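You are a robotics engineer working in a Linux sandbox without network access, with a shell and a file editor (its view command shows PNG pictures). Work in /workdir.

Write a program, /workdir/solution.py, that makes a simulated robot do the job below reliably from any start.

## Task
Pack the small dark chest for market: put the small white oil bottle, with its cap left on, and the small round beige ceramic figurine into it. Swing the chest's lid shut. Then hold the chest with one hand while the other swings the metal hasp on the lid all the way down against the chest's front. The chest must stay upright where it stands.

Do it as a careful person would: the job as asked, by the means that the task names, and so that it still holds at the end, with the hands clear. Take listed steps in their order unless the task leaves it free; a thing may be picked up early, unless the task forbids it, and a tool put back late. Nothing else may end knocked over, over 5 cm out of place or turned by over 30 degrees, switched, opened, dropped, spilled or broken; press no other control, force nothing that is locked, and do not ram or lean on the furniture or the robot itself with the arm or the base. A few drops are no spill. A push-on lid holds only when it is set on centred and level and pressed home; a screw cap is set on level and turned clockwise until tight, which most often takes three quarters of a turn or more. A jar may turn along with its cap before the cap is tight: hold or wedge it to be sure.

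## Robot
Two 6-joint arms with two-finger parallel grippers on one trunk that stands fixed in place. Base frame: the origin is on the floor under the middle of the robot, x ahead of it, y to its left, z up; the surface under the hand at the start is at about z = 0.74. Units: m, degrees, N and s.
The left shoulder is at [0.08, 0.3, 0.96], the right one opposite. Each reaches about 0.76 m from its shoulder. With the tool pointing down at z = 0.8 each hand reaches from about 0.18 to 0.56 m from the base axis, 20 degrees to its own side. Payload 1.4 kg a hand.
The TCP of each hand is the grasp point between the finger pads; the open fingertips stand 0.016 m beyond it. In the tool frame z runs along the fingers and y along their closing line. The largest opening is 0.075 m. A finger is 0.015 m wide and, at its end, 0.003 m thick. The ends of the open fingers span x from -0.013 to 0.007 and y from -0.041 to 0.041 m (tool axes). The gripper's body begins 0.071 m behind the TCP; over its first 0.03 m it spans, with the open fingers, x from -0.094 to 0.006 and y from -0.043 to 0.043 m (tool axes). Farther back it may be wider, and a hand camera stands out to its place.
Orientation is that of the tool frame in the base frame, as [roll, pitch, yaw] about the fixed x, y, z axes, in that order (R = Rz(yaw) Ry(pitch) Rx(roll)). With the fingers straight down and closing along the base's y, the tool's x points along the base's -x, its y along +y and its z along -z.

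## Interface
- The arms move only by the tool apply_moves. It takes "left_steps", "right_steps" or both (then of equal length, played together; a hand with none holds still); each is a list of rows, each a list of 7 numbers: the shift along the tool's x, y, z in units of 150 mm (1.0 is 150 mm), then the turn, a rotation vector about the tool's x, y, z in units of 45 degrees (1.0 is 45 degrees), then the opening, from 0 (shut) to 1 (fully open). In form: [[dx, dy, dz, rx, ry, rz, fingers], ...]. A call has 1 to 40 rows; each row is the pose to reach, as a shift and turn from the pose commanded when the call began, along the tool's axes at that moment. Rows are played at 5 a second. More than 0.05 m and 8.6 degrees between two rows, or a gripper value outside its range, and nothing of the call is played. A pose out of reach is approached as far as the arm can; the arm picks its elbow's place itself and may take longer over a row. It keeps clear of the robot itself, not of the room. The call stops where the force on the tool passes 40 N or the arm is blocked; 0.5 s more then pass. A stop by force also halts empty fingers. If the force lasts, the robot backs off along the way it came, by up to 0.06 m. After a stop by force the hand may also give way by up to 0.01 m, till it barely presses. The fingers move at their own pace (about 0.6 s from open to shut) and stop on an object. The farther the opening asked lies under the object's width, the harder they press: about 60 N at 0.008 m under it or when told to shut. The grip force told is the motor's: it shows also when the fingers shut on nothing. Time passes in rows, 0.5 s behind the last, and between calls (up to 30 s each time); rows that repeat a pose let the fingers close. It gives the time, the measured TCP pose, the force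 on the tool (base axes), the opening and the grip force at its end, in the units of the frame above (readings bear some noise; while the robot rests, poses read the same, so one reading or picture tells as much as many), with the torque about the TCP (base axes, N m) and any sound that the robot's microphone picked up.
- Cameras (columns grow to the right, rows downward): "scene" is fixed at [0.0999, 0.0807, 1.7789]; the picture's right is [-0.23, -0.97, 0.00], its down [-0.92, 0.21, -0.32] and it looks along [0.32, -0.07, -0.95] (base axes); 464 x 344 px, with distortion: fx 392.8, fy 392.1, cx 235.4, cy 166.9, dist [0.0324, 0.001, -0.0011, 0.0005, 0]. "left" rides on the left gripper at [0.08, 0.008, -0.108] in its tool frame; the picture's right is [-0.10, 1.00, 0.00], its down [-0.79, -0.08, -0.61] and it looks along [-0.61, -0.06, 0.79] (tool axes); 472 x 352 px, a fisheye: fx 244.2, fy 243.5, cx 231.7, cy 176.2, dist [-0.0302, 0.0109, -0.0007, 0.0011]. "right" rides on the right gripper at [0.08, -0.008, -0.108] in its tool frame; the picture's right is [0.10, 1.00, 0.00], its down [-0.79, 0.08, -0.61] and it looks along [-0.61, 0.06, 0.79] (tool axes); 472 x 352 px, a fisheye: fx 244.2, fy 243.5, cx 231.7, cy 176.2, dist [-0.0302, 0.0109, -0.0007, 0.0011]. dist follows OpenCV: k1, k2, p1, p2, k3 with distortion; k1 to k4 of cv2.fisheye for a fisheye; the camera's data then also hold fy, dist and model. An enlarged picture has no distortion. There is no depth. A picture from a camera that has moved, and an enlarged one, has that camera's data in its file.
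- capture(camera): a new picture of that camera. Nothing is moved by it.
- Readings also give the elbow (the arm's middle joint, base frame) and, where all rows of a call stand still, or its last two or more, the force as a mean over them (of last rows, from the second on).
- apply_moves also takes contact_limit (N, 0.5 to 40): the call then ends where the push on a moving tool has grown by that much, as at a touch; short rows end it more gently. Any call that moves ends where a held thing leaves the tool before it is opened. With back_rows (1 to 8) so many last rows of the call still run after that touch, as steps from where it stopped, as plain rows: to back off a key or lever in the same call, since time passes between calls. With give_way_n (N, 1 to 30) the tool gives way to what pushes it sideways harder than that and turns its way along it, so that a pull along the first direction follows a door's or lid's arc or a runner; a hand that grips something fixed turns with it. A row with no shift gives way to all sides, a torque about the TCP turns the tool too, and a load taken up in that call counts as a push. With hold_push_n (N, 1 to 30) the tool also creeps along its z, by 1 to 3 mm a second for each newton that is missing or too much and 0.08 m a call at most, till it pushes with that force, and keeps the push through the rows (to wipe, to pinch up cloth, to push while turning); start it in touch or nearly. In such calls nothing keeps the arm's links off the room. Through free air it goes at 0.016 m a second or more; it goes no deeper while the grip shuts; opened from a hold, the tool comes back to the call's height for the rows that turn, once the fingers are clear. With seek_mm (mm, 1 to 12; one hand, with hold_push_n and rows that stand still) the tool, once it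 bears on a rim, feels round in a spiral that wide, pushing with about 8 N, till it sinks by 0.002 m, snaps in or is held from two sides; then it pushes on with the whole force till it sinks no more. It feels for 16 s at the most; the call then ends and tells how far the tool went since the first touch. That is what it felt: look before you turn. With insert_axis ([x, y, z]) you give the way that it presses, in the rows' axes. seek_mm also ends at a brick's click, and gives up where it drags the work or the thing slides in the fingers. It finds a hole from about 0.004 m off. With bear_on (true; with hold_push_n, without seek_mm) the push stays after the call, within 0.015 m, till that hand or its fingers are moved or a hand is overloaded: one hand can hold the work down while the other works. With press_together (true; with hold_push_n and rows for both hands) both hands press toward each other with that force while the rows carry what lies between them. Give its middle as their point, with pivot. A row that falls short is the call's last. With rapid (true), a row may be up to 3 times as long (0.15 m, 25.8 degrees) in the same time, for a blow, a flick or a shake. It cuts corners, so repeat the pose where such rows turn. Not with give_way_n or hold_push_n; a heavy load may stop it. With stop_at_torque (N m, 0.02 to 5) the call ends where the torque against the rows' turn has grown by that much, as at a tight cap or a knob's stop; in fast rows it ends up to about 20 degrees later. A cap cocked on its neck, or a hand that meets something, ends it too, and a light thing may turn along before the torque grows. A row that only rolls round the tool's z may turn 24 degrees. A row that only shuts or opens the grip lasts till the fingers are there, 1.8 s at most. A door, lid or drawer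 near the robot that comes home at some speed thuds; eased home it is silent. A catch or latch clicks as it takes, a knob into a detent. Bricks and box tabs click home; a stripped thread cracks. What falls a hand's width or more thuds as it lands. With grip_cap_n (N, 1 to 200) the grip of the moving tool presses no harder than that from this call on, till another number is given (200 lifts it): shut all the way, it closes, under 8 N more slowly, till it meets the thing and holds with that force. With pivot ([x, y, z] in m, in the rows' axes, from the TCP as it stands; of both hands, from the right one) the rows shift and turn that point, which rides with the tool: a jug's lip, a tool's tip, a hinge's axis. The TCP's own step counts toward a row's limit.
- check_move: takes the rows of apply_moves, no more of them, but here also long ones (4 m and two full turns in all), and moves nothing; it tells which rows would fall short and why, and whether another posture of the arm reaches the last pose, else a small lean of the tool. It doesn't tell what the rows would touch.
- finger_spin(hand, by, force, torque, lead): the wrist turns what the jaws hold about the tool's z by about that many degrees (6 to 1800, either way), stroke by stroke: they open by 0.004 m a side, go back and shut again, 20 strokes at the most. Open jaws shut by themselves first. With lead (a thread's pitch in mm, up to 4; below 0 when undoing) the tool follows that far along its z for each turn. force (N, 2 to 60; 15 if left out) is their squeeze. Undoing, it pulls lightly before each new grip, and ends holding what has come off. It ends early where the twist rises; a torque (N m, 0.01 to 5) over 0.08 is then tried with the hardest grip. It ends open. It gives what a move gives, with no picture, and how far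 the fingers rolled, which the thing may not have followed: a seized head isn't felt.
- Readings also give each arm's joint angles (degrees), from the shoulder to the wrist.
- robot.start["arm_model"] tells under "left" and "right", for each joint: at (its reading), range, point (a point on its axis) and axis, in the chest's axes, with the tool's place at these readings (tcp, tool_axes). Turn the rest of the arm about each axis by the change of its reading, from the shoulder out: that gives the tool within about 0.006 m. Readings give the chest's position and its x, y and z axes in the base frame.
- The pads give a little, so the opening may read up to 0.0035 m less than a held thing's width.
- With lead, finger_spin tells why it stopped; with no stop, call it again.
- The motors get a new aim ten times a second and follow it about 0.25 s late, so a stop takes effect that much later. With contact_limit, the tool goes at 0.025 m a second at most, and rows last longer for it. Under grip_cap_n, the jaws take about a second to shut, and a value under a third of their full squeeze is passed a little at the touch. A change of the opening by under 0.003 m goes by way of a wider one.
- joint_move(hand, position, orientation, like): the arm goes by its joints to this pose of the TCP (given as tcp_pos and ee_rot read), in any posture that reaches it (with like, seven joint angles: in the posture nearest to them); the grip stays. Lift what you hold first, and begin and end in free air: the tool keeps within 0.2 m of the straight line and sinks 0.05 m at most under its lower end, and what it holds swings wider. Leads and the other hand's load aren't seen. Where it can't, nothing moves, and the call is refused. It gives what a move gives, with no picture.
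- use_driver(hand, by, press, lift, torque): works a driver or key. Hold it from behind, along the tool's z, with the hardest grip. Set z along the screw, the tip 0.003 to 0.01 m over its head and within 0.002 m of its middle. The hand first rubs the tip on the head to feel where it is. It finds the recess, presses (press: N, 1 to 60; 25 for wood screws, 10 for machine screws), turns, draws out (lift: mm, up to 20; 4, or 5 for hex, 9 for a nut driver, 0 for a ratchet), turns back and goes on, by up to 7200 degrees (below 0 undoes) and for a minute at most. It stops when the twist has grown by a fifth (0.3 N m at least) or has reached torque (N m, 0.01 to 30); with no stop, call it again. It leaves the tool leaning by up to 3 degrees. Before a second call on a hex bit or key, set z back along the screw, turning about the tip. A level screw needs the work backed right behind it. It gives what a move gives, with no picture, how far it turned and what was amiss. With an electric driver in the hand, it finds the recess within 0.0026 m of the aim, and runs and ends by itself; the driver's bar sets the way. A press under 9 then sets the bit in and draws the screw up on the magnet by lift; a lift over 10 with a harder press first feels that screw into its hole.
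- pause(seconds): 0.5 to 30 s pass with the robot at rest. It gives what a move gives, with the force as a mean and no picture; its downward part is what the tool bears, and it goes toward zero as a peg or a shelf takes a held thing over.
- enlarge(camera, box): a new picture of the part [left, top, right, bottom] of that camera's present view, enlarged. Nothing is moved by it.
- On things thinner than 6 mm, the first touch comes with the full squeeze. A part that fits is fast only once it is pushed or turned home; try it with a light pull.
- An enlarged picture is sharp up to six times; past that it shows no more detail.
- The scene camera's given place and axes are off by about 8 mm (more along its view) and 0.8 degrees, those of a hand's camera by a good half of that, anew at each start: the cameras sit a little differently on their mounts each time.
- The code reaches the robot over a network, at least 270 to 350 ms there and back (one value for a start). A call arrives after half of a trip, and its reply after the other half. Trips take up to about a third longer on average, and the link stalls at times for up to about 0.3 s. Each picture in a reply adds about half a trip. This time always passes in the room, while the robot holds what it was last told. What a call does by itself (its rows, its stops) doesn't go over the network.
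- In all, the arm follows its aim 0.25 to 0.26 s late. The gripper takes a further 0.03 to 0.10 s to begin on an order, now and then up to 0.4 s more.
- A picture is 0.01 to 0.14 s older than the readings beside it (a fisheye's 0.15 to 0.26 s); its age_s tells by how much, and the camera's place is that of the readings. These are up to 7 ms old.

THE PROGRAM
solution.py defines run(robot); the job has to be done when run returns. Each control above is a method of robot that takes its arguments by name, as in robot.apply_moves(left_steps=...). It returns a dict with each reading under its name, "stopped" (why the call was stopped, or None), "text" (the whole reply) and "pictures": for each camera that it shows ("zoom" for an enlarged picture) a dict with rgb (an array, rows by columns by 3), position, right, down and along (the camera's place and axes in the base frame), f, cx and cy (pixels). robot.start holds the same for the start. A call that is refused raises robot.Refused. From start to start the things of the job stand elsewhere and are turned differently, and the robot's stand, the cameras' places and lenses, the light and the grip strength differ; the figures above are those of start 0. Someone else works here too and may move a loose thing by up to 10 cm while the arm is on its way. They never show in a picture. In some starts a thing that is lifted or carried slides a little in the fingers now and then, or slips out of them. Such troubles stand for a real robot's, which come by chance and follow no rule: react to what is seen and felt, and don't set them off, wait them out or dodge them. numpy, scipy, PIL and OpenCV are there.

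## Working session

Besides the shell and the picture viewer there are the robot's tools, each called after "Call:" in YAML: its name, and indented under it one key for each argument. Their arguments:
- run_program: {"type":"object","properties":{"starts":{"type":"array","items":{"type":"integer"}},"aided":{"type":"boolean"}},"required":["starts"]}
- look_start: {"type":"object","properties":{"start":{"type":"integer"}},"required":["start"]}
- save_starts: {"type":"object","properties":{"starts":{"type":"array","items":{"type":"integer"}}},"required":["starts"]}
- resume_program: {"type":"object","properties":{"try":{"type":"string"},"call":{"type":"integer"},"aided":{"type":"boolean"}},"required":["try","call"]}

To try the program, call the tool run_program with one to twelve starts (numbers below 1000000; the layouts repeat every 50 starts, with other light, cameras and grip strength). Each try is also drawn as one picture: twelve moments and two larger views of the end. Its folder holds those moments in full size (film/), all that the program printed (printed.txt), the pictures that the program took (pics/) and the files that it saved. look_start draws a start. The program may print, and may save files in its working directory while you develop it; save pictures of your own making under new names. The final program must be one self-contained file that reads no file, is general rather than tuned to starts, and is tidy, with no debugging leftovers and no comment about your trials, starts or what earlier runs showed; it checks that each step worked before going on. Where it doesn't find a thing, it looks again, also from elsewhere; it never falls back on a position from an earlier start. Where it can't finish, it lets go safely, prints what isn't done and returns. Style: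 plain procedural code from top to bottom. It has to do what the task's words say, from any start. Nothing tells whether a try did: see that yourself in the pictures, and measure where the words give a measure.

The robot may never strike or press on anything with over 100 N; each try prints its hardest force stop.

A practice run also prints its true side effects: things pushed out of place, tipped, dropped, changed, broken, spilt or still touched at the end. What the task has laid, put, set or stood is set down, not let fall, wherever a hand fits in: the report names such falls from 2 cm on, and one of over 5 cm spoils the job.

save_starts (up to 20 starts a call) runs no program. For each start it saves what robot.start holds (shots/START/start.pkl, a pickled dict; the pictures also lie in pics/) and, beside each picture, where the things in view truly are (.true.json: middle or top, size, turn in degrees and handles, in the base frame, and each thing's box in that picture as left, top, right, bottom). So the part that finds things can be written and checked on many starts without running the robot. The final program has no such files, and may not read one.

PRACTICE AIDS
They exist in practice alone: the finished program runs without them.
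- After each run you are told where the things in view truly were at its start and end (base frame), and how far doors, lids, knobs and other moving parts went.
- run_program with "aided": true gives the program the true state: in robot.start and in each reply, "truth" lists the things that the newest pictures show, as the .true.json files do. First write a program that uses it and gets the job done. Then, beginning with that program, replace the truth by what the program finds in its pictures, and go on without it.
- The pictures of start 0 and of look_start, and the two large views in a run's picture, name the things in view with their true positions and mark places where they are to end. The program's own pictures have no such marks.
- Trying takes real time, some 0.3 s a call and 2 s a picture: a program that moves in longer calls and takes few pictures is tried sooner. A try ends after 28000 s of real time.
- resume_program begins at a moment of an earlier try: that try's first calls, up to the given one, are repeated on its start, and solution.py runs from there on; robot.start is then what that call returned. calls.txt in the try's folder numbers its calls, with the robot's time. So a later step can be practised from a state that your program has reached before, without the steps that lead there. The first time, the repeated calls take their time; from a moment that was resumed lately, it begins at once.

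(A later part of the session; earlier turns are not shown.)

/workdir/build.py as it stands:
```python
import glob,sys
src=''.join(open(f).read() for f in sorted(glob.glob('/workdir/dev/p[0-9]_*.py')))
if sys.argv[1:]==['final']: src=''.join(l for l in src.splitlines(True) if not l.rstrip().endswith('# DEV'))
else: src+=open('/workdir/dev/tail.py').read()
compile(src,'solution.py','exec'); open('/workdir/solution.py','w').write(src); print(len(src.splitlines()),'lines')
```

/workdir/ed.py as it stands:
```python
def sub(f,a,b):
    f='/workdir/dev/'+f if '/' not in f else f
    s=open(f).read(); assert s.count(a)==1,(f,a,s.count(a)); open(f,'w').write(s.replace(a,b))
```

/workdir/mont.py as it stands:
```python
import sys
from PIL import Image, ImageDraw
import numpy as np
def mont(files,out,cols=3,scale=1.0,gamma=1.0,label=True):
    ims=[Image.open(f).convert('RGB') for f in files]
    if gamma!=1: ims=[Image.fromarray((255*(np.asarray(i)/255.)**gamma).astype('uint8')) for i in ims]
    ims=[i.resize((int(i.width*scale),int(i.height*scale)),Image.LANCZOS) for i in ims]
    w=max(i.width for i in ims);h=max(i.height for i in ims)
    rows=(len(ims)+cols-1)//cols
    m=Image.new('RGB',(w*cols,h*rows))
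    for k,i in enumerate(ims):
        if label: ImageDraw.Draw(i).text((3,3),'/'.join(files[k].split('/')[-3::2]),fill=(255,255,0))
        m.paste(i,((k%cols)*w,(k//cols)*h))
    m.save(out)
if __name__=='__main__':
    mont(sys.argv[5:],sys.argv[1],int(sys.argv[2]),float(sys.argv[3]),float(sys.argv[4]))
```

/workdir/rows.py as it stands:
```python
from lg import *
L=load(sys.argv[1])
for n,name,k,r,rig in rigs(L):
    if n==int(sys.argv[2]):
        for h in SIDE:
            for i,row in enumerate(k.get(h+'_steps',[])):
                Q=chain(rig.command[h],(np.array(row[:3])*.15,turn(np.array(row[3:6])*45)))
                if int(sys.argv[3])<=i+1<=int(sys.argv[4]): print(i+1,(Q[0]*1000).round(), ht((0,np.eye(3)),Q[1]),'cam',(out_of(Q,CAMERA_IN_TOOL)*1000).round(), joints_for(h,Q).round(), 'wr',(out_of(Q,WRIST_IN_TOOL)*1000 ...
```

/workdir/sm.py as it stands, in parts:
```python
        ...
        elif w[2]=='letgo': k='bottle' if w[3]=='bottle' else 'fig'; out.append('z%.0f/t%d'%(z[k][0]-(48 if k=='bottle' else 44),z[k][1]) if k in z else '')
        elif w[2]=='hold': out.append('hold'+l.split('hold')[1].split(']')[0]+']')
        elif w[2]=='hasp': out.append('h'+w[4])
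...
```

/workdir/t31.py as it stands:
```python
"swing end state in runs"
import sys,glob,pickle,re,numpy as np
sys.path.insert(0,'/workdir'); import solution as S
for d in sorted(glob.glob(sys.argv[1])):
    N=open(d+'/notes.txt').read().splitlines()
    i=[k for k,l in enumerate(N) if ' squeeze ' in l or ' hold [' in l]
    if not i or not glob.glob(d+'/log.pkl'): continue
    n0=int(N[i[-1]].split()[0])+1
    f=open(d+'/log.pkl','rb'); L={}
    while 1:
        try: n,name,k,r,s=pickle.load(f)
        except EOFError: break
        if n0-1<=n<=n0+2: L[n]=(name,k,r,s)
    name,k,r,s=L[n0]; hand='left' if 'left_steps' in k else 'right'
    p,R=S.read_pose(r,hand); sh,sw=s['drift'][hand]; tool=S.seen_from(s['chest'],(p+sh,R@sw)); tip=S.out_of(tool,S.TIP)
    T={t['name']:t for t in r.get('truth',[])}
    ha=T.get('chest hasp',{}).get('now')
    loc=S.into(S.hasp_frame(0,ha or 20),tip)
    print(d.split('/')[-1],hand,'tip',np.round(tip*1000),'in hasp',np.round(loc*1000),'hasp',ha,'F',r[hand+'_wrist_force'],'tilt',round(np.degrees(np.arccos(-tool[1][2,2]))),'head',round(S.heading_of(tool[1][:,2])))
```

Call:
resume_program:
  try: "029_start23"
  call: 109
  aided: true

```text
start 23: the program ran to its end; ended at 309 s after 30 calls; force stops 0; side effects: none; picture: runs/035_start23/film.png
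truly, at the start (base frame, m): cream hen figurine middle [0.499, 0.173, 0.777], turned -18.0 degrees; small dark chest middle [0.442, -0.05, 0.807], turned -90.0 degrees; small oil bottle middle [0.408, -0.22, 0.781], turned -90.0 degrees; chest lid middle [0.526, -0.05, 0.922], turned to 100.0 degrees (shut 0.0, open 100.0); chest hasp middle [0.548, -0.05, 1.0], turned to 120.0 degrees (shut 0.0, open 120.0); lid middle [0.408, -0.22, 0.818], turned -90.0 degrees; marker pen middle [0.606, -0.32, 0.749], turned -82.0 degrees; wire bow middle [0.698, 0.25, 0.75], turned -90.0 degrees; front end fondant slice middle [0.46, 0.685, 0.784], turned -90.0 degrees; second fondant slice middle [0.5, 0.685, 0.784], turned -90.0 degrees; third fondant slice middle [0.54, 0.685, 0.784], turned -90.0 degrees; green plastic board middle [0.54, 0.685, 0.746], turned -90.0 degrees; rear end fondant slice middle [0.58, 0.685, 0.784], turned -90.0 degrees
truly, at the end (base frame, m): small dark chest middle [0.443, -0.049, 0.807], turned -90.0 degrees; chest lid middle [0.449, -0.049, 0.896], turned to -0.0 degrees (shut 0.0, open 100.0); chest hasp middle [0.393, -0.049, 0.854], turned to -0.0 degrees (shut 0.0, open 120.0); front end fondant slice middle [0.46, 0.685, 0.784], turned -90.0 degrees; second fondant slice middle [0.5, 0.685, 0.784], turned -90.0 degrees; third fondant slice middle [0.54, 0.685, 0.784], turned -90.0 degrees; kitchen scale middle [0.49, -0.785, 0.749], turned -90.0 degrees; green plastic board middle [0.54, 0.685, 0.746], turned -90.0 degrees; rear end fondant slice middle [0.58, 0.685, 0.784], turned -90.0 degrees
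truly, parts that move: chest lid turns from 0 (shut) to 100 (open) degrees: 100 at the start, -0 to 100 on the way, -0 at the end; chest hasp turns from 0 (shut) to 120 (open) degrees: 120 at the start, -0 to 120 on the way, -0 at the end
```

```bash
cd /workdir && grep "TRUTH\|bear \|hasp" runs/035_start23/notes.txt | cut -c1-120
```

```text
0 t241       TRUTH chest [449.0 -49.0 740.0] yaw 0.0 tilt 0 lid -0.0 hasp 120.0
11 t264       TRUTH hasp 119.9
11 t264 bear right 0 [4.6 0.6 16.1] [-2.7 -1.2 6.0]
12 t268       TRUTH chest [448.0 -49.1 740.0] yaw -1.0 tilt 0 hasp 119.8
13 t272       TRUTH hasp 31.9
14 t275       TRUTH hasp 31.8
17 t282       TRUTH hasp 22.8
18 t283       TRUTH hasp 9.9
18 t283 bear left -3 [-1.010 -0.982 0.253] [-3.0 0.7 2.8]
19 t284       TRUTH hasp 4.9
19 t284 bear left 0 [0.090 -0.070 -0.147] [-3.0 1.2 1.5]
20 t286       TRUTH hasp 2.0
20 t286 bear left 3 [-0.610 0.142 -0.247] [-2.2 2.4 0.9]
21 t287       TRUTH hasp -0.0
21 t287 bear left 6 [-1.610 -0.447 -0.347] [-4.2 2.8 2.2]
22 t288       TRUTH chest [448.0 -49.0 740.0] yaw 0.0 tilt 0
22 t288 bear left 9 [-4.3 -0.5 -0.3] [-5.8 4.9 2.0]
23 t290       TRUTH chest [449.0 -49.0 740.0] yaw 0.0 tilt 0
23 t290 bear left 12 [-6.7 -0.4 -0.7] [-8.6 2.5 4.8]
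30 t308 hasp scene 0 [7.6 7.6 7.6 5.2 6.0 6.1 6.2 5.5 5.1 5.2 4.7 4.3] 4.86
```

```bash
cd /workdir && python3 - <<'E'
from ed import sub
sub('/workdir/sm.py',"""        elif w[2]=='hold': out.append('hold'+l.split('hold')[1].split(']')[0]+']')""","""        elif w[2]=='bear': out.append('b%s%s'%(w[3][0],w[4]))""")
E
python3 build.py
```

```text
1316 lines
```

Call:
run_program:
  starts: [27,28,31,32,34,38,39,6]
  aided: true

```text
start 27: the program ran to its end; ended at 352 s after 151 calls; force stops 0; side effects: none; picture: runs/036_start27/film.png
truly, at the start (base frame, m): cream hen figurine middle [0.426, 0.216, 0.777], turned 95.0 degrees; small dark chest middle [0.431, 0.023, 0.807], turned -86.0 degrees; small oil bottle middle [0.432, -0.181, 0.781], turned -90.0 degrees; chest lid middle [0.515, 0.029, 0.922], turned to 100.0 degrees (shut 0.0, open 100.0); chest hasp middle [0.537, 0.031, 1.0], turned to 120.0 degrees (shut 0.0, open 120.0); lid middle [0.432, -0.181, 0.818], turned -90.0 degrees; wire bow middle [0.648, 0.25, 0.75], turned -90.0 degrees; marker pen middle [0.63, -0.281, 0.749], turned -82.0 degrees; front end fondant slice middle [0.41, 0.685, 0.784], turned -90.0 degrees; second fondant slice middle [0.45, 0.685, 0.784], turned -90.0 degrees; third fondant slice middle [0.49, 0.685, 0.784], turned -90.0 degrees; rear end fondant slice middle [0.53, 0.685, 0.784], turned -90.0 degrees; green plastic board middle [0.49, 0.685, 0.746], turned -90.0 degrees
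truly, at the end (base frame, m): small dark chest middle [0.428, 0.022, 0.807], turned -85.0 degrees; chest lid middle [0.434, 0.023, 0.896], turned to -0.0 degrees (shut 0.0, open 100.0); chest hasp middle [0.379, 0.018, 0.854], turned to -0.0 degrees (shut 0.0, open 120.0); front end fondant slice middle [0.41, 0.685, 0.784], turned -90.0 degrees; second fondant slice middle [0.45, 0.685, 0.784], turned -90.0 degrees; third fondant slice middle [0.49, 0.685, 0.784], turned -90.0 degrees; green plastic board middle [0.49, 0.685, 0.746], turned -90.0 degrees; rear end fondant slice middle [0.53, 0.685, 0.784], turned -90.0 degrees; kitchen scale middle [0.44, -0.785, 0.749], turned -90.0 degrees
truly, parts that move: chest lid turns from 0 (shut) to 100 (open) degrees: 100 at the start, -0 to 100 on the way, -0 at the end; chest hasp turns from 0 (shut) to 120 (open) degrees: 120 at the start, -0 to 120 on the way, -0 at the end; kitchen scale tare button slides from 0 (shut) to 2 (open) mm: -0 at the start, -0 to -0 on the way, -0 at the end; taped carton front flap turns from 0 (shut) to 150 (open) degrees: -0 at the start, -0 to -0 on the way, -0 at the end
packing the figurine: the figurine is no longer where it was seen
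Done.

start 28: the program ran to its end; ended at 315 s after 137 calls; force stops 0; side effects: none; picture: runs/036_start28/film.png
truly, at the start (base frame, m): cream hen figurine middle [0.334, 0.26, 0.777], turned -52.0 degrees; small dark chest middle [0.416, 0.035, 0.807], turned -90.0 degrees; small oil bottle middle [0.382, -0.135, 0.781], turned -90.0 degrees; chest lid middle [0.5, 0.035, 0.922], turned to 100.0 degrees (shut 0.0, open 100.0); chest hasp middle [0.522, 0.035, 1.0], turned to 120.0 degrees (shut 0.0, open 120.0); lid middle [0.382, -0.135, 0.818], turned -90.0 degrees; wire bow middle [0.598, 0.3, 0.75], turned -90.0 degrees; marker pen middle [0.58, -0.235, 0.749], turned -82.0 degrees; top wax paper sheet middle [0.664, -0.593, 0.741]; middle wax paper sheet middle [0.663, -0.595, 0.741]; bottom wax paper sheet middle [0.662, -0.597, 0.74]; second fondant slice middle [0.4, 0.735, 0.784], turned -90.0 degrees
truly, at the end (base frame, m): small dark chest middle [0.415, 0.036, 0.807], turned -91.0 degrees; chest lid middle [0.421, 0.036, 0.896], turned to -0.0 degrees (shut 0.0, open 100.0); chest hasp middle [0.365, 0.037, 0.854], turned to -0.0 degrees (shut 0.0, open 120.0); kitchen scale middle [0.39, -0.735, 0.749], turned -90.0 degrees; kitchen scale tare button middle [0.314, -0.79, 0.759], slid to -0.0 (shut 0.0, open 0.002); green plastic board middle [0.44, 0.735, 0.746], turned -90.0 degrees; wire bow middle [0.598, 0.3, 0.75], turned -90.0 degrees
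truly, parts that move: chest lid turns from 0 (shut) to 100 (open) degrees: 100 at the start, -0 to 100 on the way, -0 at the end; chest hasp turns from 0 (shut) to 120 (open) degrees: 120 at the start, -0 to 120 on the way, -0 at the end; kitchen scale tare button slides from 0 (shut) to 2 (open) mm: -0 at the start, -0 to -0 on the way, -0 at the end; taped carton front flap turns from 0 (shut) to 150 (open) degrees: -0 at the start, -0 to -0 on the way, -0 at the end; taped carton right flap turns from 0 (shut) to 150 (open) degrees: -0 at the start, -0 to -0 on the way, -0 at the end; opened carton front flap turns from 0 (shut) to 150 (open) degrees: -0 at the start, -0 to -0 on the way, -0 at the end; opened carton left flap turns from 0 (shut) to 150 (open) degrees: -0 at the start, -0 to -0 on the way, -0 at the end
Done.

start 31: the program ran to its end; ended at 345 s after 152 calls; force stops 0; side effects: none; picture: runs/036_start31/film.png
truly, at the start (base frame, m): cream hen figurine middle [0.439, 0.163, 0.777], turned -111.0 degrees; small dark chest middle [0.572, 0.05, 0.807], turned -90.0 degrees; small oil bottle middle [0.538, -0.12, 0.781], turned -90.0 degrees; chest lid middle [0.656, 0.05, 0.922], turned to 100.0 degrees (shut 0.0, open 100.0); chest hasp middle [0.678, 0.05, 1.0], turned to 120.0 degrees (shut 0.0, open 120.0); lid middle [0.538, -0.12, 0.818], turned -90.0 degrees; wire bow middle [0.698, 0.35, 0.75], turned -90.0 degrees; marker pen middle [0.736, -0.22, 0.749], turned -82.0 degrees; kitchen scale middle [0.49, -0.685, 0.749], turned -90.0 degrees
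truly, at the end (base frame, m): small dark chest middle [0.584, 0.055, 0.807], turned -85.0 degrees; chest lid middle [0.59, 0.056, 0.896], turned to -0.0 degrees (shut 0.0, open 100.0); chest hasp middle [0.535, 0.05, 0.854], turned to -0.0 degrees (shut 0.0, open 120.0); kitchen scale middle [0.49, -0.685, 0.749], turned -90.0 degrees
truly, parts that move: chest lid turns from 0 (shut) to 100 (open) degrees: 100 at the start, -0 to 100 on the way, -0 at the end; chest hasp turns from 0 (shut) to 120 (open) degrees: 120 at the start, -0 to 120 on the way, -0 at the end; kitchen scale tare button slides from 0 (shut) to 2 (open) mm: -0 at the start, -0 to -0 on the way, -0 at the end; opened carton front flap turns from 0 (shut) to 150 (open) degrees: -0 at the start, -0 to -0 on the way, -0 at the end; opened carton left flap turns from 0 (shut) to 150 (open) degrees: -0 at the start, -0 to -0 on the way, -0 at the end; taped carton front flap turns from 0 (shut) to 150 (open) degrees: -0 at the start, -0 to -0 on the way, -0 at the end; taped carton right flap turns from 0 (shut) to 150 (open) degrees: -0 at the start, -0 to -0 on the way, -0 at the end; taped carton left flap turns from 0 (shut) to 150 (open) degrees: -0 at the start, -0 to -0 on the way, -0 at the end
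packing the figurine: the figurine is no longer where it was seen
Done.

start 32: the program ran to its end; ended at 309 s after 140 calls; force stops 0; side effects: none; picture: runs/036_start32/film.png
truly, at the start (base frame, m): cream hen figurine middle [0.488, 0.272, 0.777], turned -19.0 degrees; small dark chest middle [0.53, 0.056, 0.807], turned -83.0 degrees; small oil bottle middle [0.482, -0.093, 0.781], turned -90.0 degrees; chest lid middle [0.614, 0.067, 0.922], turned to 100.0 degrees (shut 0.0, open 100.0); chest hasp middle [0.635, 0.07, 1.0], turned to 120.0 degrees (shut 0.0, open 120.0); lid middle [0.482, -0.093, 0.818], turned -90.0 degrees; wire bow middle [0.698, 0.3, 0.75], turned -90.0 degrees; marker pen middle [0.68, -0.193, 0.749], turned -82.0 degrees
truly, at the end (base frame, m): small dark chest middle [0.538, 0.059, 0.807], turned -79.0 degrees; chest lid middle [0.544, 0.061, 0.896], turned to -0.0 degrees (shut 0.0, open 100.0); chest hasp middle [0.489, 0.05, 0.854], turned to -0.0 degrees (shut 0.0, open 120.0); front end fondant slice middle [0.46, 0.735, 0.784], turned -90.0 degrees; kitchen scale tare button middle [0.414, -0.79, 0.759], slid to -0.0 (shut 0.0, open 0.002); second fondant slice middle [0.5, 0.735, 0.784], turned -90.0 degrees; kitchen scale middle [0.49, -0.735, 0.749], turned -90.0 degrees; third fondant slice middle [0.54, 0.735, 0.784], turned -90.0 degrees; green plastic board middle [0.54, 0.735, 0.746], turned -90.0 degrees; rear end fondant slice middle [0.58, 0.735, 0.784], turned -90.0 degrees
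truly, parts that move: chest lid turns from 0 (shut) to 100 (open) degrees: 100 at the start, -0 to 100 on the way, -0 at the end; chest hasp turns from 0 (shut) to 120 (open) degrees: 120 at the start, -0 to 120 on the way, -0 at the end; kitchen scale tare button slides from 0 (shut) to 2 (open) mm: -0 at the start, -0 to -0 on the way, -0 at the end; taped carton front flap turns from 0 (shut) to 150 (open) degrees: -0 at the start, -0 to -0 on the way, -0 at the end; taped carton right flap turns from 0 (shut) to 150 (open) degrees: -0 at the start, -0 to -0 on the way, -0 at the end
Done.

start 34: the program ran to its end; ended at 318 s after 142 calls; force stops 0; side effects: none; picture: runs/036_start34/film.png
truly, at the start (base frame, m): cream hen figurine middle [0.499, 0.281, 0.777], turned -153.0 degrees; small dark chest middle [0.466, 0.064, 0.807], turned -90.0 degrees; small oil bottle middle [0.432, -0.106, 0.781], turned -90.0 degrees; chest lid middle [0.55, 0.064, 0.922], turned to 100.0 degrees (shut 0.0, open 100.0); chest hasp middle [0.572, 0.064, 1.0], turned to 120.0 degrees (shut 0.0, open 120.0); lid middle [0.432, -0.106, 0.818], turned -90.0 degrees; wire bow middle [0.648, 0.3, 0.75], turned -90.0 degrees; marker pen middle [0.63, -0.206, 0.749], turned -82.0 degrees; front end fondant slice middle [0.41, 0.735, 0.784], turned -90.0 degrees
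truly, at the end (base frame, m): small dark chest middle [0.478, 0.061, 0.807], turned -97.0 degrees; chest lid middle [0.484, 0.06, 0.896], turned to -0.0 degrees (shut 0.0, open 100.0); chest hasp middle [0.429, 0.067, 0.854], turned to -0.0 degrees (shut 0.0, open 120.0); front end fondant slice middle [0.41, 0.735, 0.784], turned -90.0 degrees; second fondant slice middle [0.45, 0.735, 0.784], turned -90.0 degrees; third fondant slice middle [0.49, 0.735, 0.784], turned -90.0 degrees; green plastic board middle [0.49, 0.735, 0.746], turned -90.0 degrees; kitchen scale middle [0.44, -0.735, 0.749], turned -90.0 degrees; rear end fondant slice middle [0.53, 0.735, 0.784], turned -90.0 degrees
truly, parts that move: chest lid turns from 0 (shut) to 100 (open) degrees: 100 at the start, -0 to 100 on the way, -0 at the end; chest hasp turns from 0 (shut) to 120 (open) degrees: 120 at the start, -0 to 120 on the way, -0 at the end; opened carton left flap turns from 0 (shut) to 150 (open) degrees: -0 at the start, -0 to -0 on the way, -0 at the end; opened carton front flap turns from 0 (shut) to 150 (open) degrees: -0 at the start, -0 to -0 on the way, -0 at the end; kitchen scale tare button slides from 0 (shut) to 2 (open) mm: -0 at the start, -0 to -0 on the way, -0 at the end
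Done.

start 38: the program ran to its end; ended at 353 s after 156 calls; force stops 0; side effects: none; picture: runs/036_start38/film.png
truly, at the start (base frame, m): cream hen figurine middle [0.442, 0.261, 0.777], turned 85.0 degrees; small dark chest middle [0.468, 0.093, 0.807], turned -88.0 degrees; small oil bottle middle [0.482, -0.084, 0.781], turned -90.0 degrees; chest lid middle [0.552, 0.096, 0.922], turned to 100.0 degrees (shut 0.0, open 100.0); chest hasp middle [0.574, 0.097, 1.0], turned to 120.0 degrees (shut 0.0, open 120.0); lid middle [0.482, -0.084, 0.818], turned -90.0 degrees; wire bow middle [0.698, 0.35, 0.75], turned -90.0 degrees; marker pen middle [0.68, -0.184, 0.749], turned -82.0 degrees; kitchen scale middle [0.49, -0.685, 0.749], turned -90.0 degrees
truly, at the end (base frame, m): small dark chest middle [0.467, 0.095, 0.807], turned -86.0 degrees; chest lid middle [0.473, 0.095, 0.896], turned to -0.0 degrees (shut 0.0, open 100.0); chest hasp middle [0.418, 0.091, 0.854], turned to -0.0 degrees (shut 0.0, open 120.0); kitchen scale middle [0.49, -0.685, 0.749], turned -90.0 degrees
truly, parts that move: chest lid turns from 0 (shut) to 100 (open) degrees: 100 at the start, -0 to 100 on the way, -0 at the end; chest hasp turns from 0 (shut) to 120 (open) degrees: 120 at the start, -0 to 120 on the way, -0 at the end; kitchen scale tare button slides from 0 (shut) to 2 (open) mm: -0 at the start, -0 to -0 on the way, -0 at the end; taped carton front flap turns from 0 (shut) to 150 (open) degrees: -0 at the start, -0 to -0 on the way, -0 at the end
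packing the figurine: the figurine is no longer where it was seen
Done.

start 39: the program ran to its end; ended at 616 s after 280 calls; force stops 0; side effects: none; picture: runs/036_start39/film.png
truly, at the start (base frame, m): cream hen figurine middle [0.448, 0.245, 0.777], turned 124.0 degrees; small dark chest middle [0.528, 0.05, 0.807], turned -90.0 degrees; small oil bottle middle [0.494, -0.12, 0.781], turned -90.0 degrees; chest lid middle [0.612, 0.05, 0.922], turned to 100.0 degrees (shut 0.0, open 100.0); chest hasp middle [0.634, 0.05, 1.0], turned to 120.0 degrees (shut 0.0, open 120.0); lid middle [0.494, -0.12, 0.818], turned -90.0 degrees; wire bow middle [0.648, 0.35, 0.75], turned -90.0 degrees; marker pen middle [0.692, -0.22, 0.749], turned -82.0 degrees; kitchen scale middle [0.44, -0.685, 0.749], turned -90.0 degrees; top wax paper sheet middle [0.714, -0.543, 0.741]; middle wax paper sheet middle [0.713, -0.545, 0.741]; bottom wax paper sheet middle [0.712, -0.547, 0.74]
truly, at the end (base frame, m): cream hen figurine middle [0.484, 0.338, 0.76], turned 107.0 degrees; small dark chest middle [0.527, 0.05, 0.807], turned -90.0 degrees; small oil bottle middle [0.545, 0.017, 0.788], turned -136.0 degrees; chest lid middle [0.612, 0.05, 0.922], turned to 100.0 degrees (shut 0.0, open 100.0); chest hasp middle [0.633, 0.05, 1.0], turned to 120.0 degrees (shut 0.0, open 120.0); kitchen scale tare button middle [0.364, -0.74, 0.759], slid to -0.0 (shut 0.0, open 0.002); kitchen scale middle [0.44, -0.685, 0.749], turned -90.0 degrees; front end fondant slice middle [0.41, 0.785, 0.784], turned -90.0 degrees; second fondant slice middle [0.45, 0.785, 0.784], turned -90.0 degrees; third fondant slice middle [0.49, 0.785, 0.784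], turned -90.0 degrees; green plastic board middle [0.49, 0.785, 0.746], turned -90.0 degrees; rear end fondant slice middle [0.53, 0.785, 0.784], turned -90.0 degrees
truly, parts that move: chest lid turns from 0 (shut) to 100 (open) degrees: 100 at the start, 100 to 100 on the way, 100 at the end; chest hasp turns from 0 (shut) to 120 (open) degrees: 120 at the start, 120 to 120 on the way, 120 at the end; opened carton front flap turns from 0 (shut) to 150 (open) degrees: -0 at the start, -0 to -0 on the way, -0 at the end; opened carton left flap turns from 0 (shut) to 150 (open) degrees: -0 at the start, -0 to -0 on the way, -0 at the end; kitchen scale tare button slides from 0 (shut) to 2 (open) mm: -0 at the start, -0 to -0 on the way, -0 at the end
packing the figurine: the figurine is no longer where it was seen
packing the figurine: a move ended early: stopped in row 10 (left hand): the held thing left the tool; the commanded pose is now the measured one
packing the figurine: the figurine is no longer where it was seen
packing the figurine: the figurine is no longer where it was seen
packing the figurine: the figurine is no longer where it was seen
packing the figurine: the figurine is no longer where it was seen
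packing the figurine: the figurine is no longer where it was seen
packing the figurine: the figurine is no longer where it was seen
packing the figurine: the figurine is no longer where it was seen
packing the figurine: the figurine is no longer where it was seen
Not done: packing the figurine, shutting the lid, swinging the hasp down

start 6: the program ran to its end; ended at 369 s after 154 calls; force stops 0; side effects: none; picture: runs/036_start6/film.png
truly, at the start (base frame, m): cream hen figurine middle [0.628, 0.117, 0.777], turned -89.0 degrees; small dark chest middle [0.431, 0.038, 0.807], turned -132.0 degrees; small oil bottle middle [0.384, -0.086, 0.781], turned -135.0 degrees; chest lid middle [0.493, -0.019, 0.922], turned to 100.0 degrees (shut 0.0, open 100.0); chest hasp middle [0.509, -0.034, 1.0], turned to 120.0 degrees (shut 0.0, open 120.0); marker pen middle [0.453, -0.296, 0.749], turned -127.0 degrees; lid middle [0.384, -0.086, 0.818], turned -135.0 degrees; opened carton front flap middle [0.569, -0.545, 0.985], turned to -0.0 degrees (shut 0.0, open 150.0); opened carton left flap middle [0.636, -0.521, 0.989], turned to -0.0 degrees (shut 0.0, open 150.0); opened fondant carton middle [0.643, -0.612, 0.863], turned -132.0 degrees; top wax paper sheet middle [0.227, -0.641, 0.741]; opened carton right flap middle [0.6, -0.66, 0.989], turned to -0.0 degrees (shut 0.0, open 150.0)
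truly, at the end (base frame, m): small dark chest middle [0.436, 0.035, 0.807], turned -133.0 degrees; chest lid middle [0.44, 0.031, 0.896], turned to -0.0 degrees (shut 0.0, open 100.0); chest hasp middle [0.399, 0.069, 0.854], turned to -0.0 degrees (shut 0.0, open 120.0); top wax paper sheet middle [0.227, -0.641, 0.741]; middle wax paper sheet middle [0.225, -0.642, 0.741]; bottom wax paper sheet middle [0.223, -0.643, 0.74]; kitchen scale middle [-0.067, -0.548, 0.749], turned -135.0 degrees; yellow-ended wooden block middle [0.21, -0.807, 0.797], turned -180.0 degrees; opened carton front flap middle [0.569, -0.545, 0.985], turned to -0.0 degrees (shut 0.0, open 150.0); plain wooden block middle [0.202, -0.82, 0.759], turned 178.0 degrees; marker pen middle [0.453, -0.296, 0.749], turned -127.0 degrees; opened carton right flap middle [0.6, -0.66, 0.989], turned to -0.0 degrees (shut 0.0, open 150.0); opened carton left flap middle [0.636, -0.521, 0.989], turned to -0.0 degrees (shut 0.0, open 150.0)
truly, parts that move: chest lid turns from 0 (shut) to 100 (open) degrees: 100 at the start, -0 to 100 on the way, -0 at the end; chest hasp turns from 0 (shut) to 120 (open) degrees: 120 at the start, -0 to 120 on the way, -0 at the end; opened carton front flap turns from 0 (shut) to 150 (open) degrees: -0 at the start, -0 to -0 on the way, -0 at the end; opened carton left flap turns from 0 (shut) to 150 (open) degrees: -0 at the start, -0 to -0 on the way, -0 at the end; opened carton right flap turns from 0 (shut) to 150 (open) degrees: -0 at the start, -0 to -0 on the way, -0 at the end
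packing the figurine: the figurine is no longer where it was seen
Done.
```

```bash
cd /workdir && python3 sm.py 036; python3 t31.py 'runs/036_*'
```

```text
036_start6 Done. moved9 rel [0 -39.9 9.8] 49.5 27.4 z2/t13 
   !62  packing the figurine the figurine is no longer where it was seen
   rel [3.4 12 20.3] -45.3 35.1 z10/t4 br0 bl-3 bl0 bl3 bl6 bl9 bl12 bl15 h0
036_start27 Done. moved4 rel [-0 -35 7] -83.5 35.2 z1/t1 
   !56  packing the figurine the figurine is no longer where it was seen
   rel [8.6 12 20.2] 52 34.3 z9/t3 bl0 br-3 br0 br3 br6 h0
036_start28 Done. moved2 rel [-0 -35 7] -89 29.3 z1/t1 rel [11.2 12 23.8] 6.73 33.4 z12/t7 thud@103 br0 bl-3 bl0 bl3 bl6 h0
036_start31 Done. moved18 rel [13.2 -30 24.1] -19.9 44 z16/t6 
   !62  packing the figurine the figurine is no longer where it was seen
   rel [4.8 16 19.8] 0.229 36.8 z10/t8 bl0 br-3 br0 br3 br6 br9 br12 br15 h1.5
036_start32 Done. moved13 rel [12 -31 14.4] -68.5 42.9 z8/t1 rel [7.4 16 22.8] 76 37.1 z13/t2 thud@104 bl0 br-3 br0 br3 br6 br9 br12 br15 h1.5
036_start34 Done. moved18 rel [4 -31 7] -84.9 27.3 z1/t2 rel [6 16 16.8] 0.275 35.2 z9/t0 br0 bl-3 bl0 bl3 bl6 bl9 bl12 bl15 h0
036_start38 Done. moved3 rel [8.7 -33.9 17.5] -74.5 36 z7/t3 
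   !56  packing the figurine the figurine is no longer where it was seen
   rel [7.4 12 17.7] 1.67 35.7 z7/t4 bl0 br-3 br0 h0
036_start39 Not done: packing the figurine, shutting moved1 rel [12 -31 7] -75 43.5 z1/t1 
   !57  packing the figurine the figurine is no longer where it was seen
   
   !74  packing the figurine a move ended early: stopped in row 10 (left hand): the held thing left the tool; the commanded pose is now the measured one
   
   !98  packing the figurine the figurine is no longer where it was seen
   
   !121  packing the figurine the figurine is no longer where it was seen
   
   !144  packing the figurine the figurine is no longer where it was seen
   
   !168  packing the figurine the figurine is no longer where it was seen
   
   !192  packing the figurine the figurine is no longer where it was seen
   
   !231  packing the figurine the figurine is no longer where it was seen
   
   !255  packing the figurine the figurine is no longer where it was seen
   
   !279  packing the figurine the figurine is no longer where it was seen
  
036_start27 right tip [-77.   1. 118.] in hasp [ -8.   1. -35.] hasp 26.9 F [-2.8, -1.9, 1.3] tilt 58 head 55
036_start28 left tip [-77.  -1. 117.] in hasp [ -7.  -1. -35.] hasp 28.2 F [-3.6, 1.0, 0.8] tilt 58 head -65
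036_start31 right tip [-74.   0. 122.] in hasp [ -8.   0. -30.] hasp 24.5 F [-2.5, -2.6, 2.1] tilt 59 head 34
036_start32 right tip [-75.   1. 121.] in hasp [ -8.   1. -31.] hasp 25.7 F [-3.7, -1.4, 1.4] tilt 59 head 35
036_start34 left tip [-73.  -3. 122.] in hasp [-10.  -3. -29.] hasp 21.5 F [-3.2, 0.7, 1.7] tilt 60 head -35
036_start38 right tip [-71.   6. 127.] in hasp [-12.   6. -22.] hasp 15.4 F [-2.3, -2.6, 3.0] tilt 61 head 35
036_start6 left tip [-72.   1. 124.] in hasp [ -9.   1. -26.] hasp 23.0 F [-2.9, 1.4, 2.8] tilt 59 head -35
```

```bash
cd /workdir && for s in 31 34 32 6; do echo == $s; sed -n '/swinging the hasp/,$p' runs/036_start$s/notes.txt | grep "TRUTH.*\(chest\|hasp\)\|bear \|squeeze" | sed 's/bottle \[[^]]*\] tilt [0-9]*//; s/fig \[[^]]*\] tilt [0-9]*//' | cut -c1-110; done
```

```text
== 31
132 t296       TRUTH hasp 119.9
132 t296 bear left 0 [4.3 0.0 15.8] [-0.2 -0.3 4.2]
133 t299       TRUTH chest [577.0 50.0 740.0] yaw 0.0 tilt 0 
133 t299 squeeze 0.0622 1.6 [4.1 -0.9 20.7] [1.6 -0.8 4.6]
134 t303       TRUTH  hasp 24.5
135 t306       TRUTH hasp 32.0
136 t308       TRUTH hasp 31.9
138 t313       TRUTH hasp 7.7
139 t315       TRUTH hasp -0.0
139 t315 bear right -3 [-1.454 1.744 1.545] [-5.7 -3.8 3.0]
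140 t316 bear right 0 [-4.0 2.0 1.0] [-6.5 -1.9 3.1]
141 t317       TRUTH chest [579.0 51.0 740.0] yaw 0.0 tilt 0 
141 t317 bear right 3 [-4.5 2.5 0.5] [-9.1 -4.8 4.7]
142 t319       TRUTH chest [584.0 52.2 740.0] yaw 2.0 tilt 0  
142 t319 bear right 6 [-2.6 2.3 -0.4] [-9.4 -3.0 5.4]
143 t320       TRUTH chest [584.0 53.2 740.0] yaw 2.0 tilt 0  
143 t320 bear right 9 [-4.4 2.0 -0.3] [-10.1 -3.7 4.2]
144 t322       TRUTH chest [589.0 55.5 740.0] yaw 5.0 tilt 0  
144 t322 bear right 12 [-2.6 1.2 -0.3] [-6.8 -1.5 3.7]
145 t323       TRUTH chest [590.0 55.5 740.0] yaw 5.0 tilt 0
145 t323 bear right 15 [-4.8 1.7 -0.1] [-10.4 -5.7 5.0]
== 34
121 t268       TRUTH chest [472.0 62.0 740.0] yaw 0.0 tilt 0   hasp 119.9
122 t270 bear right 0 [3.4 -0.1 16.5] [-1.5 -2.6 3.7]
123 t273       TRUTH chest [470.0 62.9 740.0] yaw -1.0 tilt 0   hasp 119.8
123 t273 squeeze 0.0603 2 [3.2 1.4 20.9] [-0.2 -2.0 4.3]
124 t278       TRUTH hasp 21.5
125 t280       TRUTH hasp 21.8
128 t288       TRUTH chest [470.0 63.9 740.0] yaw -1.0 tilt 0   hasp 9.3
129 t290       TRUTH hasp -0.0
129 t290 bear left -3 [-0.715 -0.983 0.223] [-2.7 0.5 2.7]
130 t291       TRUTH chest [470.0 62.9 740.0] yaw -1.0 tilt 0  
130 t291 bear left 0 [-3.0 -1.1 -1.2] [-5.4 0.8 3.7]
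131 t293       TRUTH chest [471.0 62.9 740.0] yaw -1.0 tilt 0 
131 t293 bear left 3 [-5.0 -1.5 -1.4] [-8.9 2.7 4.4]
132 t294       TRUTH chest [476.0 62.6 740.0] yaw -4.0 tilt 0  
132 t294 bear left 6 [-2.3 0.4 -1.7] [-7.4 0.4 5.6]
133 t295       TRUTH chest [479.0 61.6 740.0] yaw -4.0 tilt 0  
133 t295 bear left 9 [-2.6 0.3 -1.8] [-9.4 3.0 5.1]
134 t296       TRUTH chest [481.0 60.5 740.0] yaw -5.0 tilt 0  
134 t296 bear left 12 [-3.5 0.1 -2.7] [-9.5 1.9 6.2]
135 t298       TRUTH chest [485.0 59.3 740.0] yaw -7.0 tilt 0  
135 t298 bear left 15 [-2.0 0.6 -2.8] [-7.6 2.0 2.6]
137 t302       TRUTH chest [484.0 60.3 740.0] yaw -7.0 tilt 0  
== 32
119 t260       TRUTH chest [534.9 56.8 740.0] yaw 8.0 tilt 0  
120 t262       TRUTH hasp 119.9
120 t262 bear left 0 [2.6 0.5 14.5] [-3.6 1.2 5.1]
121 t265       TRUTH chest [533.9 56.8 740.0] yaw 8.0 tilt 0   hasp 119.8
121 t265 squeeze 0.0605 2 [3.6 -1.0 18.6] [0.1 1.7 5.2]
122 t269       TRUTH chest [533.9 55.8 740.0] yaw 8.0 tilt 0   hasp 25.7
123 t272       TRUTH hasp 28.3
126 t280       TRUTH hasp 12.3
127 t281       TRUTH hasp -0.0
127 t281 bear right -3 [0.573 0.558 0.918] [-5.0 -2.7 2.5]
128 t282 bear right 0 [-2.4 0.1 0.1] [-5.7 -2.5 3.8]
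129 t284       TRUTH chest [534.9 56.8 740.0] yaw 8.0 tilt 0  
129 t284 bear right 3 [-4.4 0.2 -0.5] [-9.3 -4.7 5.2]
130 t285       TRUTH chest [536.9 57.8 740.0] yaw 8.0 tilt 0  
130 t285 bear right 6 [-4.6 1.3 -1.5] [-9.8 -5.6 4.8]
131 t286       TRUTH chest [538.9 58.9 740.0] yaw 9.0 tilt 0  
131 t286 bear right 9 [-4.8 1.5 -1.7] [-10.4 -5.6 5.1]
132 t288       TRUTH chest [543.9 61.0 740.0] yaw 10.0 tilt 0  
132 t288 bear right 12 [-2.6 1.5 -2.0] [-9.0 -4.0 4.5]
133 t289       TRUTH chest [544.9 61.0 740.0] yaw 10.0 tilt 0  
133 t289 bear right 15 [-5.1 1.1 -1.8] [-11.5 -3.8 4.3]
134 t291       TRUTH chest [544.9 61.1 740.0] yaw 11.0 tilt 0  
135 t293       TRUTH chest [543.9 60.1 740.0] yaw 11.0 tilt 0  
== 6
134 t319       TRUTH chest [436.5 34.0 740.0] yaw -42.0 tilt 0  hasp 119.9
134 t319 bear right 0 [6.4 0.5 15.2] [0.7 -2.4 4.9]
135 t322       TRUTH chest [436.4 35.9 740.0] yaw -43.0 tilt 0   hasp 119.8
135 t322 squeeze 0.0599 0.8 [7.4 0.3 16.7] [0.2 -2.3 2.3]
136 t327       TRUTH chest [435.4 35.9 740.0] yaw -43.0 tilt 0   hasp 23.0
137 t330       TRUTH hasp 37.3
138 t331       TRUTH hasp 37.2
140 t338       TRUTH hasp 12.8
141 t339       TRUTH hasp 1.1
141 t339 bear left -3 [-0.318 -0.008 0.129] [-2.7 2.8 1.4]
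142 t340       TRUTH hasp -0.0
142 t340 bear left 0 [-1.450 1.296 -0.371] [-3.9 2.3 2.5]
143 t342       TRUTH chest [436.4 35.9 740.0] yaw -43.0 tilt 0  
143 t342 bear left 3 [-3.1 2.6 -2.0] [-1.8 2.9 1.2]
144 t343       TRUTH chest [436.4 34.9 740.0] yaw -43.0 tilt 0  
144 t343 bear left 6 [-4.0 3.6 -3.1] [-5.3 5.2 2.7]
145 t345       TRUTH chest [437.4 32.9 740.0] yaw -43.0 tilt 0  
145 t345 bear left 9 [-4.3 2.9 -4.2] [-4.5 5.9 3.0]
146 t346       TRUTH chest [439.4 30.9 740.0] yaw -43.0 tilt 0  
146 t346 bear left 12 [-5.0 2.9 -4.3] [-5.7 7.8 0.8]
147 t348       TRUTH chest [440.4 29.9 740.0] yaw -43.0 tilt 0  
147 t348 bear left 15 [-5.6 3.3 -4.3] [-5.9 7.3 2.9]
149 t352       TRUTH chest [440.4 30.9 740.0] yaw -43.0 tilt 0
```

```bash
cd /workdir && awk '$1>=57 && $1<=122' runs/036_start39/notes.txt | grep -v "lids\|scene chest" | cut -c1-170
```

```text
57 t120 sight figurine left ([463.1 263.3 749.7] [0.001 -0.005 1.000]) 0.116 11.3 
57 t120 !!!!! packing the figurine the figurine is no longer where it was seen
61 t125 sight figurine scene ([388.2 310.1 740.8] [0.006 0.001 1.000]) 0.875 51.6 
61 t125 plan grip figurine left 0.0239 [1.8 11.6 126.5 11.9 0.0 -0.0] 1.77 30
63 t139 sight chest left [-0.3 2.4 -7.4] [-1.269 -0.962 0.076] 0.806 215
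64 t139 sight figurine left ([389.2 311.6 736.0] [-0.001 0.014 1.000]) 0.853 72.5 
64 t139 plan grip figurine left 0.059 [2.2 9.0 136.7 -5.7 -0.0 0.0] 2.17 40
65 t148 go left [-1.820 0.117 -1.647] 0.498 0
66 t148 sight figurine left ([387.6 312.6 739.7] [0.042 0.012 0.999]) 0.796 78 
67 t150 go left [-0.559 -0.439 -0.987] 0.336 0
68 t150 sight figurine left ([387.5 313.7 739.4] [0.012 0.010 1.000]) 0.739 72.5 
70 t153 go left [-0.217 -0.433 0.240] 0.193 1
71 t156       TRUTH fig [-142.0 252.0 38.0] tilt 0
71 t156 gripped 0.0255 [34.6 -0.1 49.4] [-0.650 0.009 -0.760]
72 t158       TRUTH fig [-149.0 252.0 62.0] tilt 1
73 t158 sight figurine left ([380.2 313.5 764.7] [0.025 -0.000 1.000]) 0.789 63.9 
73 t158 held [0.824 0.534 -0.478] [-0.645 0.001 -0.764] 0.0255
74 t163 STOP stopped in row 10 (left hand): the held thing left the tool; the commanded pose is now the measured one
74 t163       TRUTH fig [-49.0 288.0 20.0] tilt 112
74 t163 !!!!! packing the figurine a move ended early: stopped in row 10 (left hand): the held thing left the tool; the commanded pose is now the measured one
77 t166 sight figurine scene ([578.0 5.1 747.2] [-0.017 0.011 1.000]) 0.246 13.1 inside
78 t166 sight figurine scene ([517.3 9.8 776.9] [0.951 0.213 -0.225]) 0.349 20.6 inside
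80 t166 sight figurine scene ([464.0 339.5 746.1] [0.002 0.009 1.000]) 0.523 36.6 
81 t166 sight figurine scene ([675.6 65.3 770.2] [-0.289 0.930 -0.225]) 0.183 17.2 
83 t179 sight chest left [1.7 -4.5 -1.9] [0.574 0.684 0.104] 0.897 236
84 t179 sight figurine left ([564.3 8.2 747.6] [-0.014 -0.005 1.000]) 0.196 8.03 inside
85 t179 sight figurine left ([521.9 26.7 776.0] [0.907 -0.376 -0.189]) 0.631 11.4 inside
87 t179 sight figurine left ([445.9 334.9 777.2] [0.890 0.381 -0.250]) 0.514 44.2 
90 t194 sight chest right [-2.6 -3.3 3.4] [1.2 2.5 2.7] 0.905 170
91 t194 sight figurine right ([562.7 119.8 747.7] [-0.002 0.022 1.000]) 0.122 5.98 inside
92 t194 sight figurine right ([574.9 116.2 778.2] [0.089 0.969 -0.229]) 0.106 4.86 inside
94 t194 sight figurine right ([451.9 314.1 781.2] [0.515 0.826 -0.227]) 0.583 40.8 
95 t205 plan grip figurine left 0.0345 [18.4 62.0 51.9 74.2 -17.0 -39.0] -96.4 18.8
97 t212 sight chest left [-0.3 6.8 -0.1] [-0.746 -1.043 -0.504] 0.735 36
98 t212 sight figurine left ([450.3 328.4 774.6] [0.714 0.665 -0.221]) 0.279 27.6 
98 t212 !!!!! packing the figurine the figurine is no longer where it was seen
101 t218 sight figurine scene ([578.5 5.2 746.9] [-0.039 0.025 0.999]) 0.255 13.2 inside
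102 t218 sight figurine scene ([517.3 9.6 777.2] [0.950 0.216 -0.225]) 0.355 20.6 inside
104 t218 sight figurine scene ([448.7 333.6 770.4] [0.909 0.333 -0.252]) 0.47 44.6 
106 t229 sight chest left [-0.0 -6.8 0.4] [0.827 -0.205 0.990] 0.898 181
107 t229 sight figurine left ([566.5 8.1 747.3] [-0.013 0.021 1.000]) 0.232 9.29 inside
108 t229 sight figurine left ([576.1 17.8 775.7] [0.509 -0.850 -0.136]) 0.198 9.91 inside
110 t229 sight figurine left ([445.6 335.2 777.2] [0.892 0.378 -0.249]) 0.491 42.2 
113 t244 sight chest right [-0.164 0.037 -0.373] [-0.316 0.211 -0.022] 0.906 175
114 t244 sight figurine right ([580.3 103.5 746.7] [-0.009 0.012 1.000]) 0.124 7.08 inside
115 t244 sight figurine right ([559.7 145.5 778.7] [0.460 -0.863 -0.209]) 0.261 13.3 inside
117 t244 sight figurine right ([452.1 313.2 780.9] [0.518 0.825 -0.225]) 0.595 41.7 
118 t256 plan grip figurine left 0.0399 [18.3 62.1 51.7 74.3 -17.0 -39.0] -96.5 18.8
120 t262 sight chest left [-0.7 5.9 -1.1] [-0.714 -1.007 -0.342] 0.681 32
121 t262 sight figurine left ([449.7 327.2 773.7] [0.713 0.663 -0.229]) 0.263 26 
121 t262 !!!!! packing the figurine the figurine is no longer where it was seen
```

```bash
cd /workdir && python3 rows.py runs/036_start39 74 0 14 | cut -c1-130; cd runs/036_start39; python3 ../../mont.py /tmp/m.png 3 0.9 0.9 v080.jpg v104.jpg v087.jpg v094.jpg v098.jpg v073.jpg
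```

```text
1 [389. 302. 840.]    4/ 36 cam [261. 299. 881.] [ -1.   3. 128.  14.   3.  -0.] wr [ 327.  296. 1001.]
2 [389. 302. 858.]    4/ 36 cam [261. 299. 898.] [ -1.  -0. 126.  19.   3.  -0.] wr [ 327.  296. 1018.]
3 [388. 302. 875.]    4/ 36 cam [260. 299. 916.] [ -1.  -3. 124.  24.   3.  -0.] wr [ 326.  296. 1035.]
4 [388. 302. 893.]    4/ 36 cam [260. 299. 933.] [ -1.  -5. 121.  28.   3.  -0.] wr [ 326.  296. 1053.]
5 [387. 302. 910.]    4/ 36 cam [259. 299. 950.] [ -1.  -7. 119.  33.   3.  -0.] wr [ 326.  296. 1070.]
6 [387. 302. 927.]    4/ 36 cam [259. 299. 968.] [ -1.  -9. 116.  37.   3.  -0.] wr [ 325.  296. 1087.]
7 [386. 302. 945.]    4/ 36 cam [258. 299. 985.] [ -1. -10. 113.  41.   3.  -0.] wr [ 325.  296. 1105.]
8 [386. 302. 962.]    4/ 36 cam [ 258.  299. 1002.] [ -1. -11. 109.  46.   3.  -0.] wr [ 324.  296. 1122.]
9 [385. 302. 979.]    4/ 36 cam [ 257.  299. 1020.] [ -1. -11. 106.  50.   3.  -0.] wr [ 324.  296. 1139.]
10 [394. 290. 973.]    4/ 35 cam [ 266.  287. 1015.] [ -4.  -8. 104.  49.   4.  -2.] wr [ 334.  283. 1134.]
11 [401. 277. 973.]    3/ 35 cam [ 273.  275. 1015.] [ -6.  -7. 103.  49.   5.  -4.] wr [ 341.  271. 1134.]
12 [407. 265. 973.]    3/ 35 cam [ 280.  263. 1015.] [ -8.  -5. 101.  49.   6.  -6.] wr [ 347.  259. 1134.]
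13 [413. 253. 973.]    3/ 35 cam [ 285.  251. 1015.] [-10.  -3. 100.  49.   8.  -8.] wr [ 353.  248. 1134.]
14 [418. 241. 972.]    3/ 35 cam [ 290.  239. 1015.] [-12.  -1.  98.  49.   9.  -9.] wr [ 359.  236. 1134.]
```

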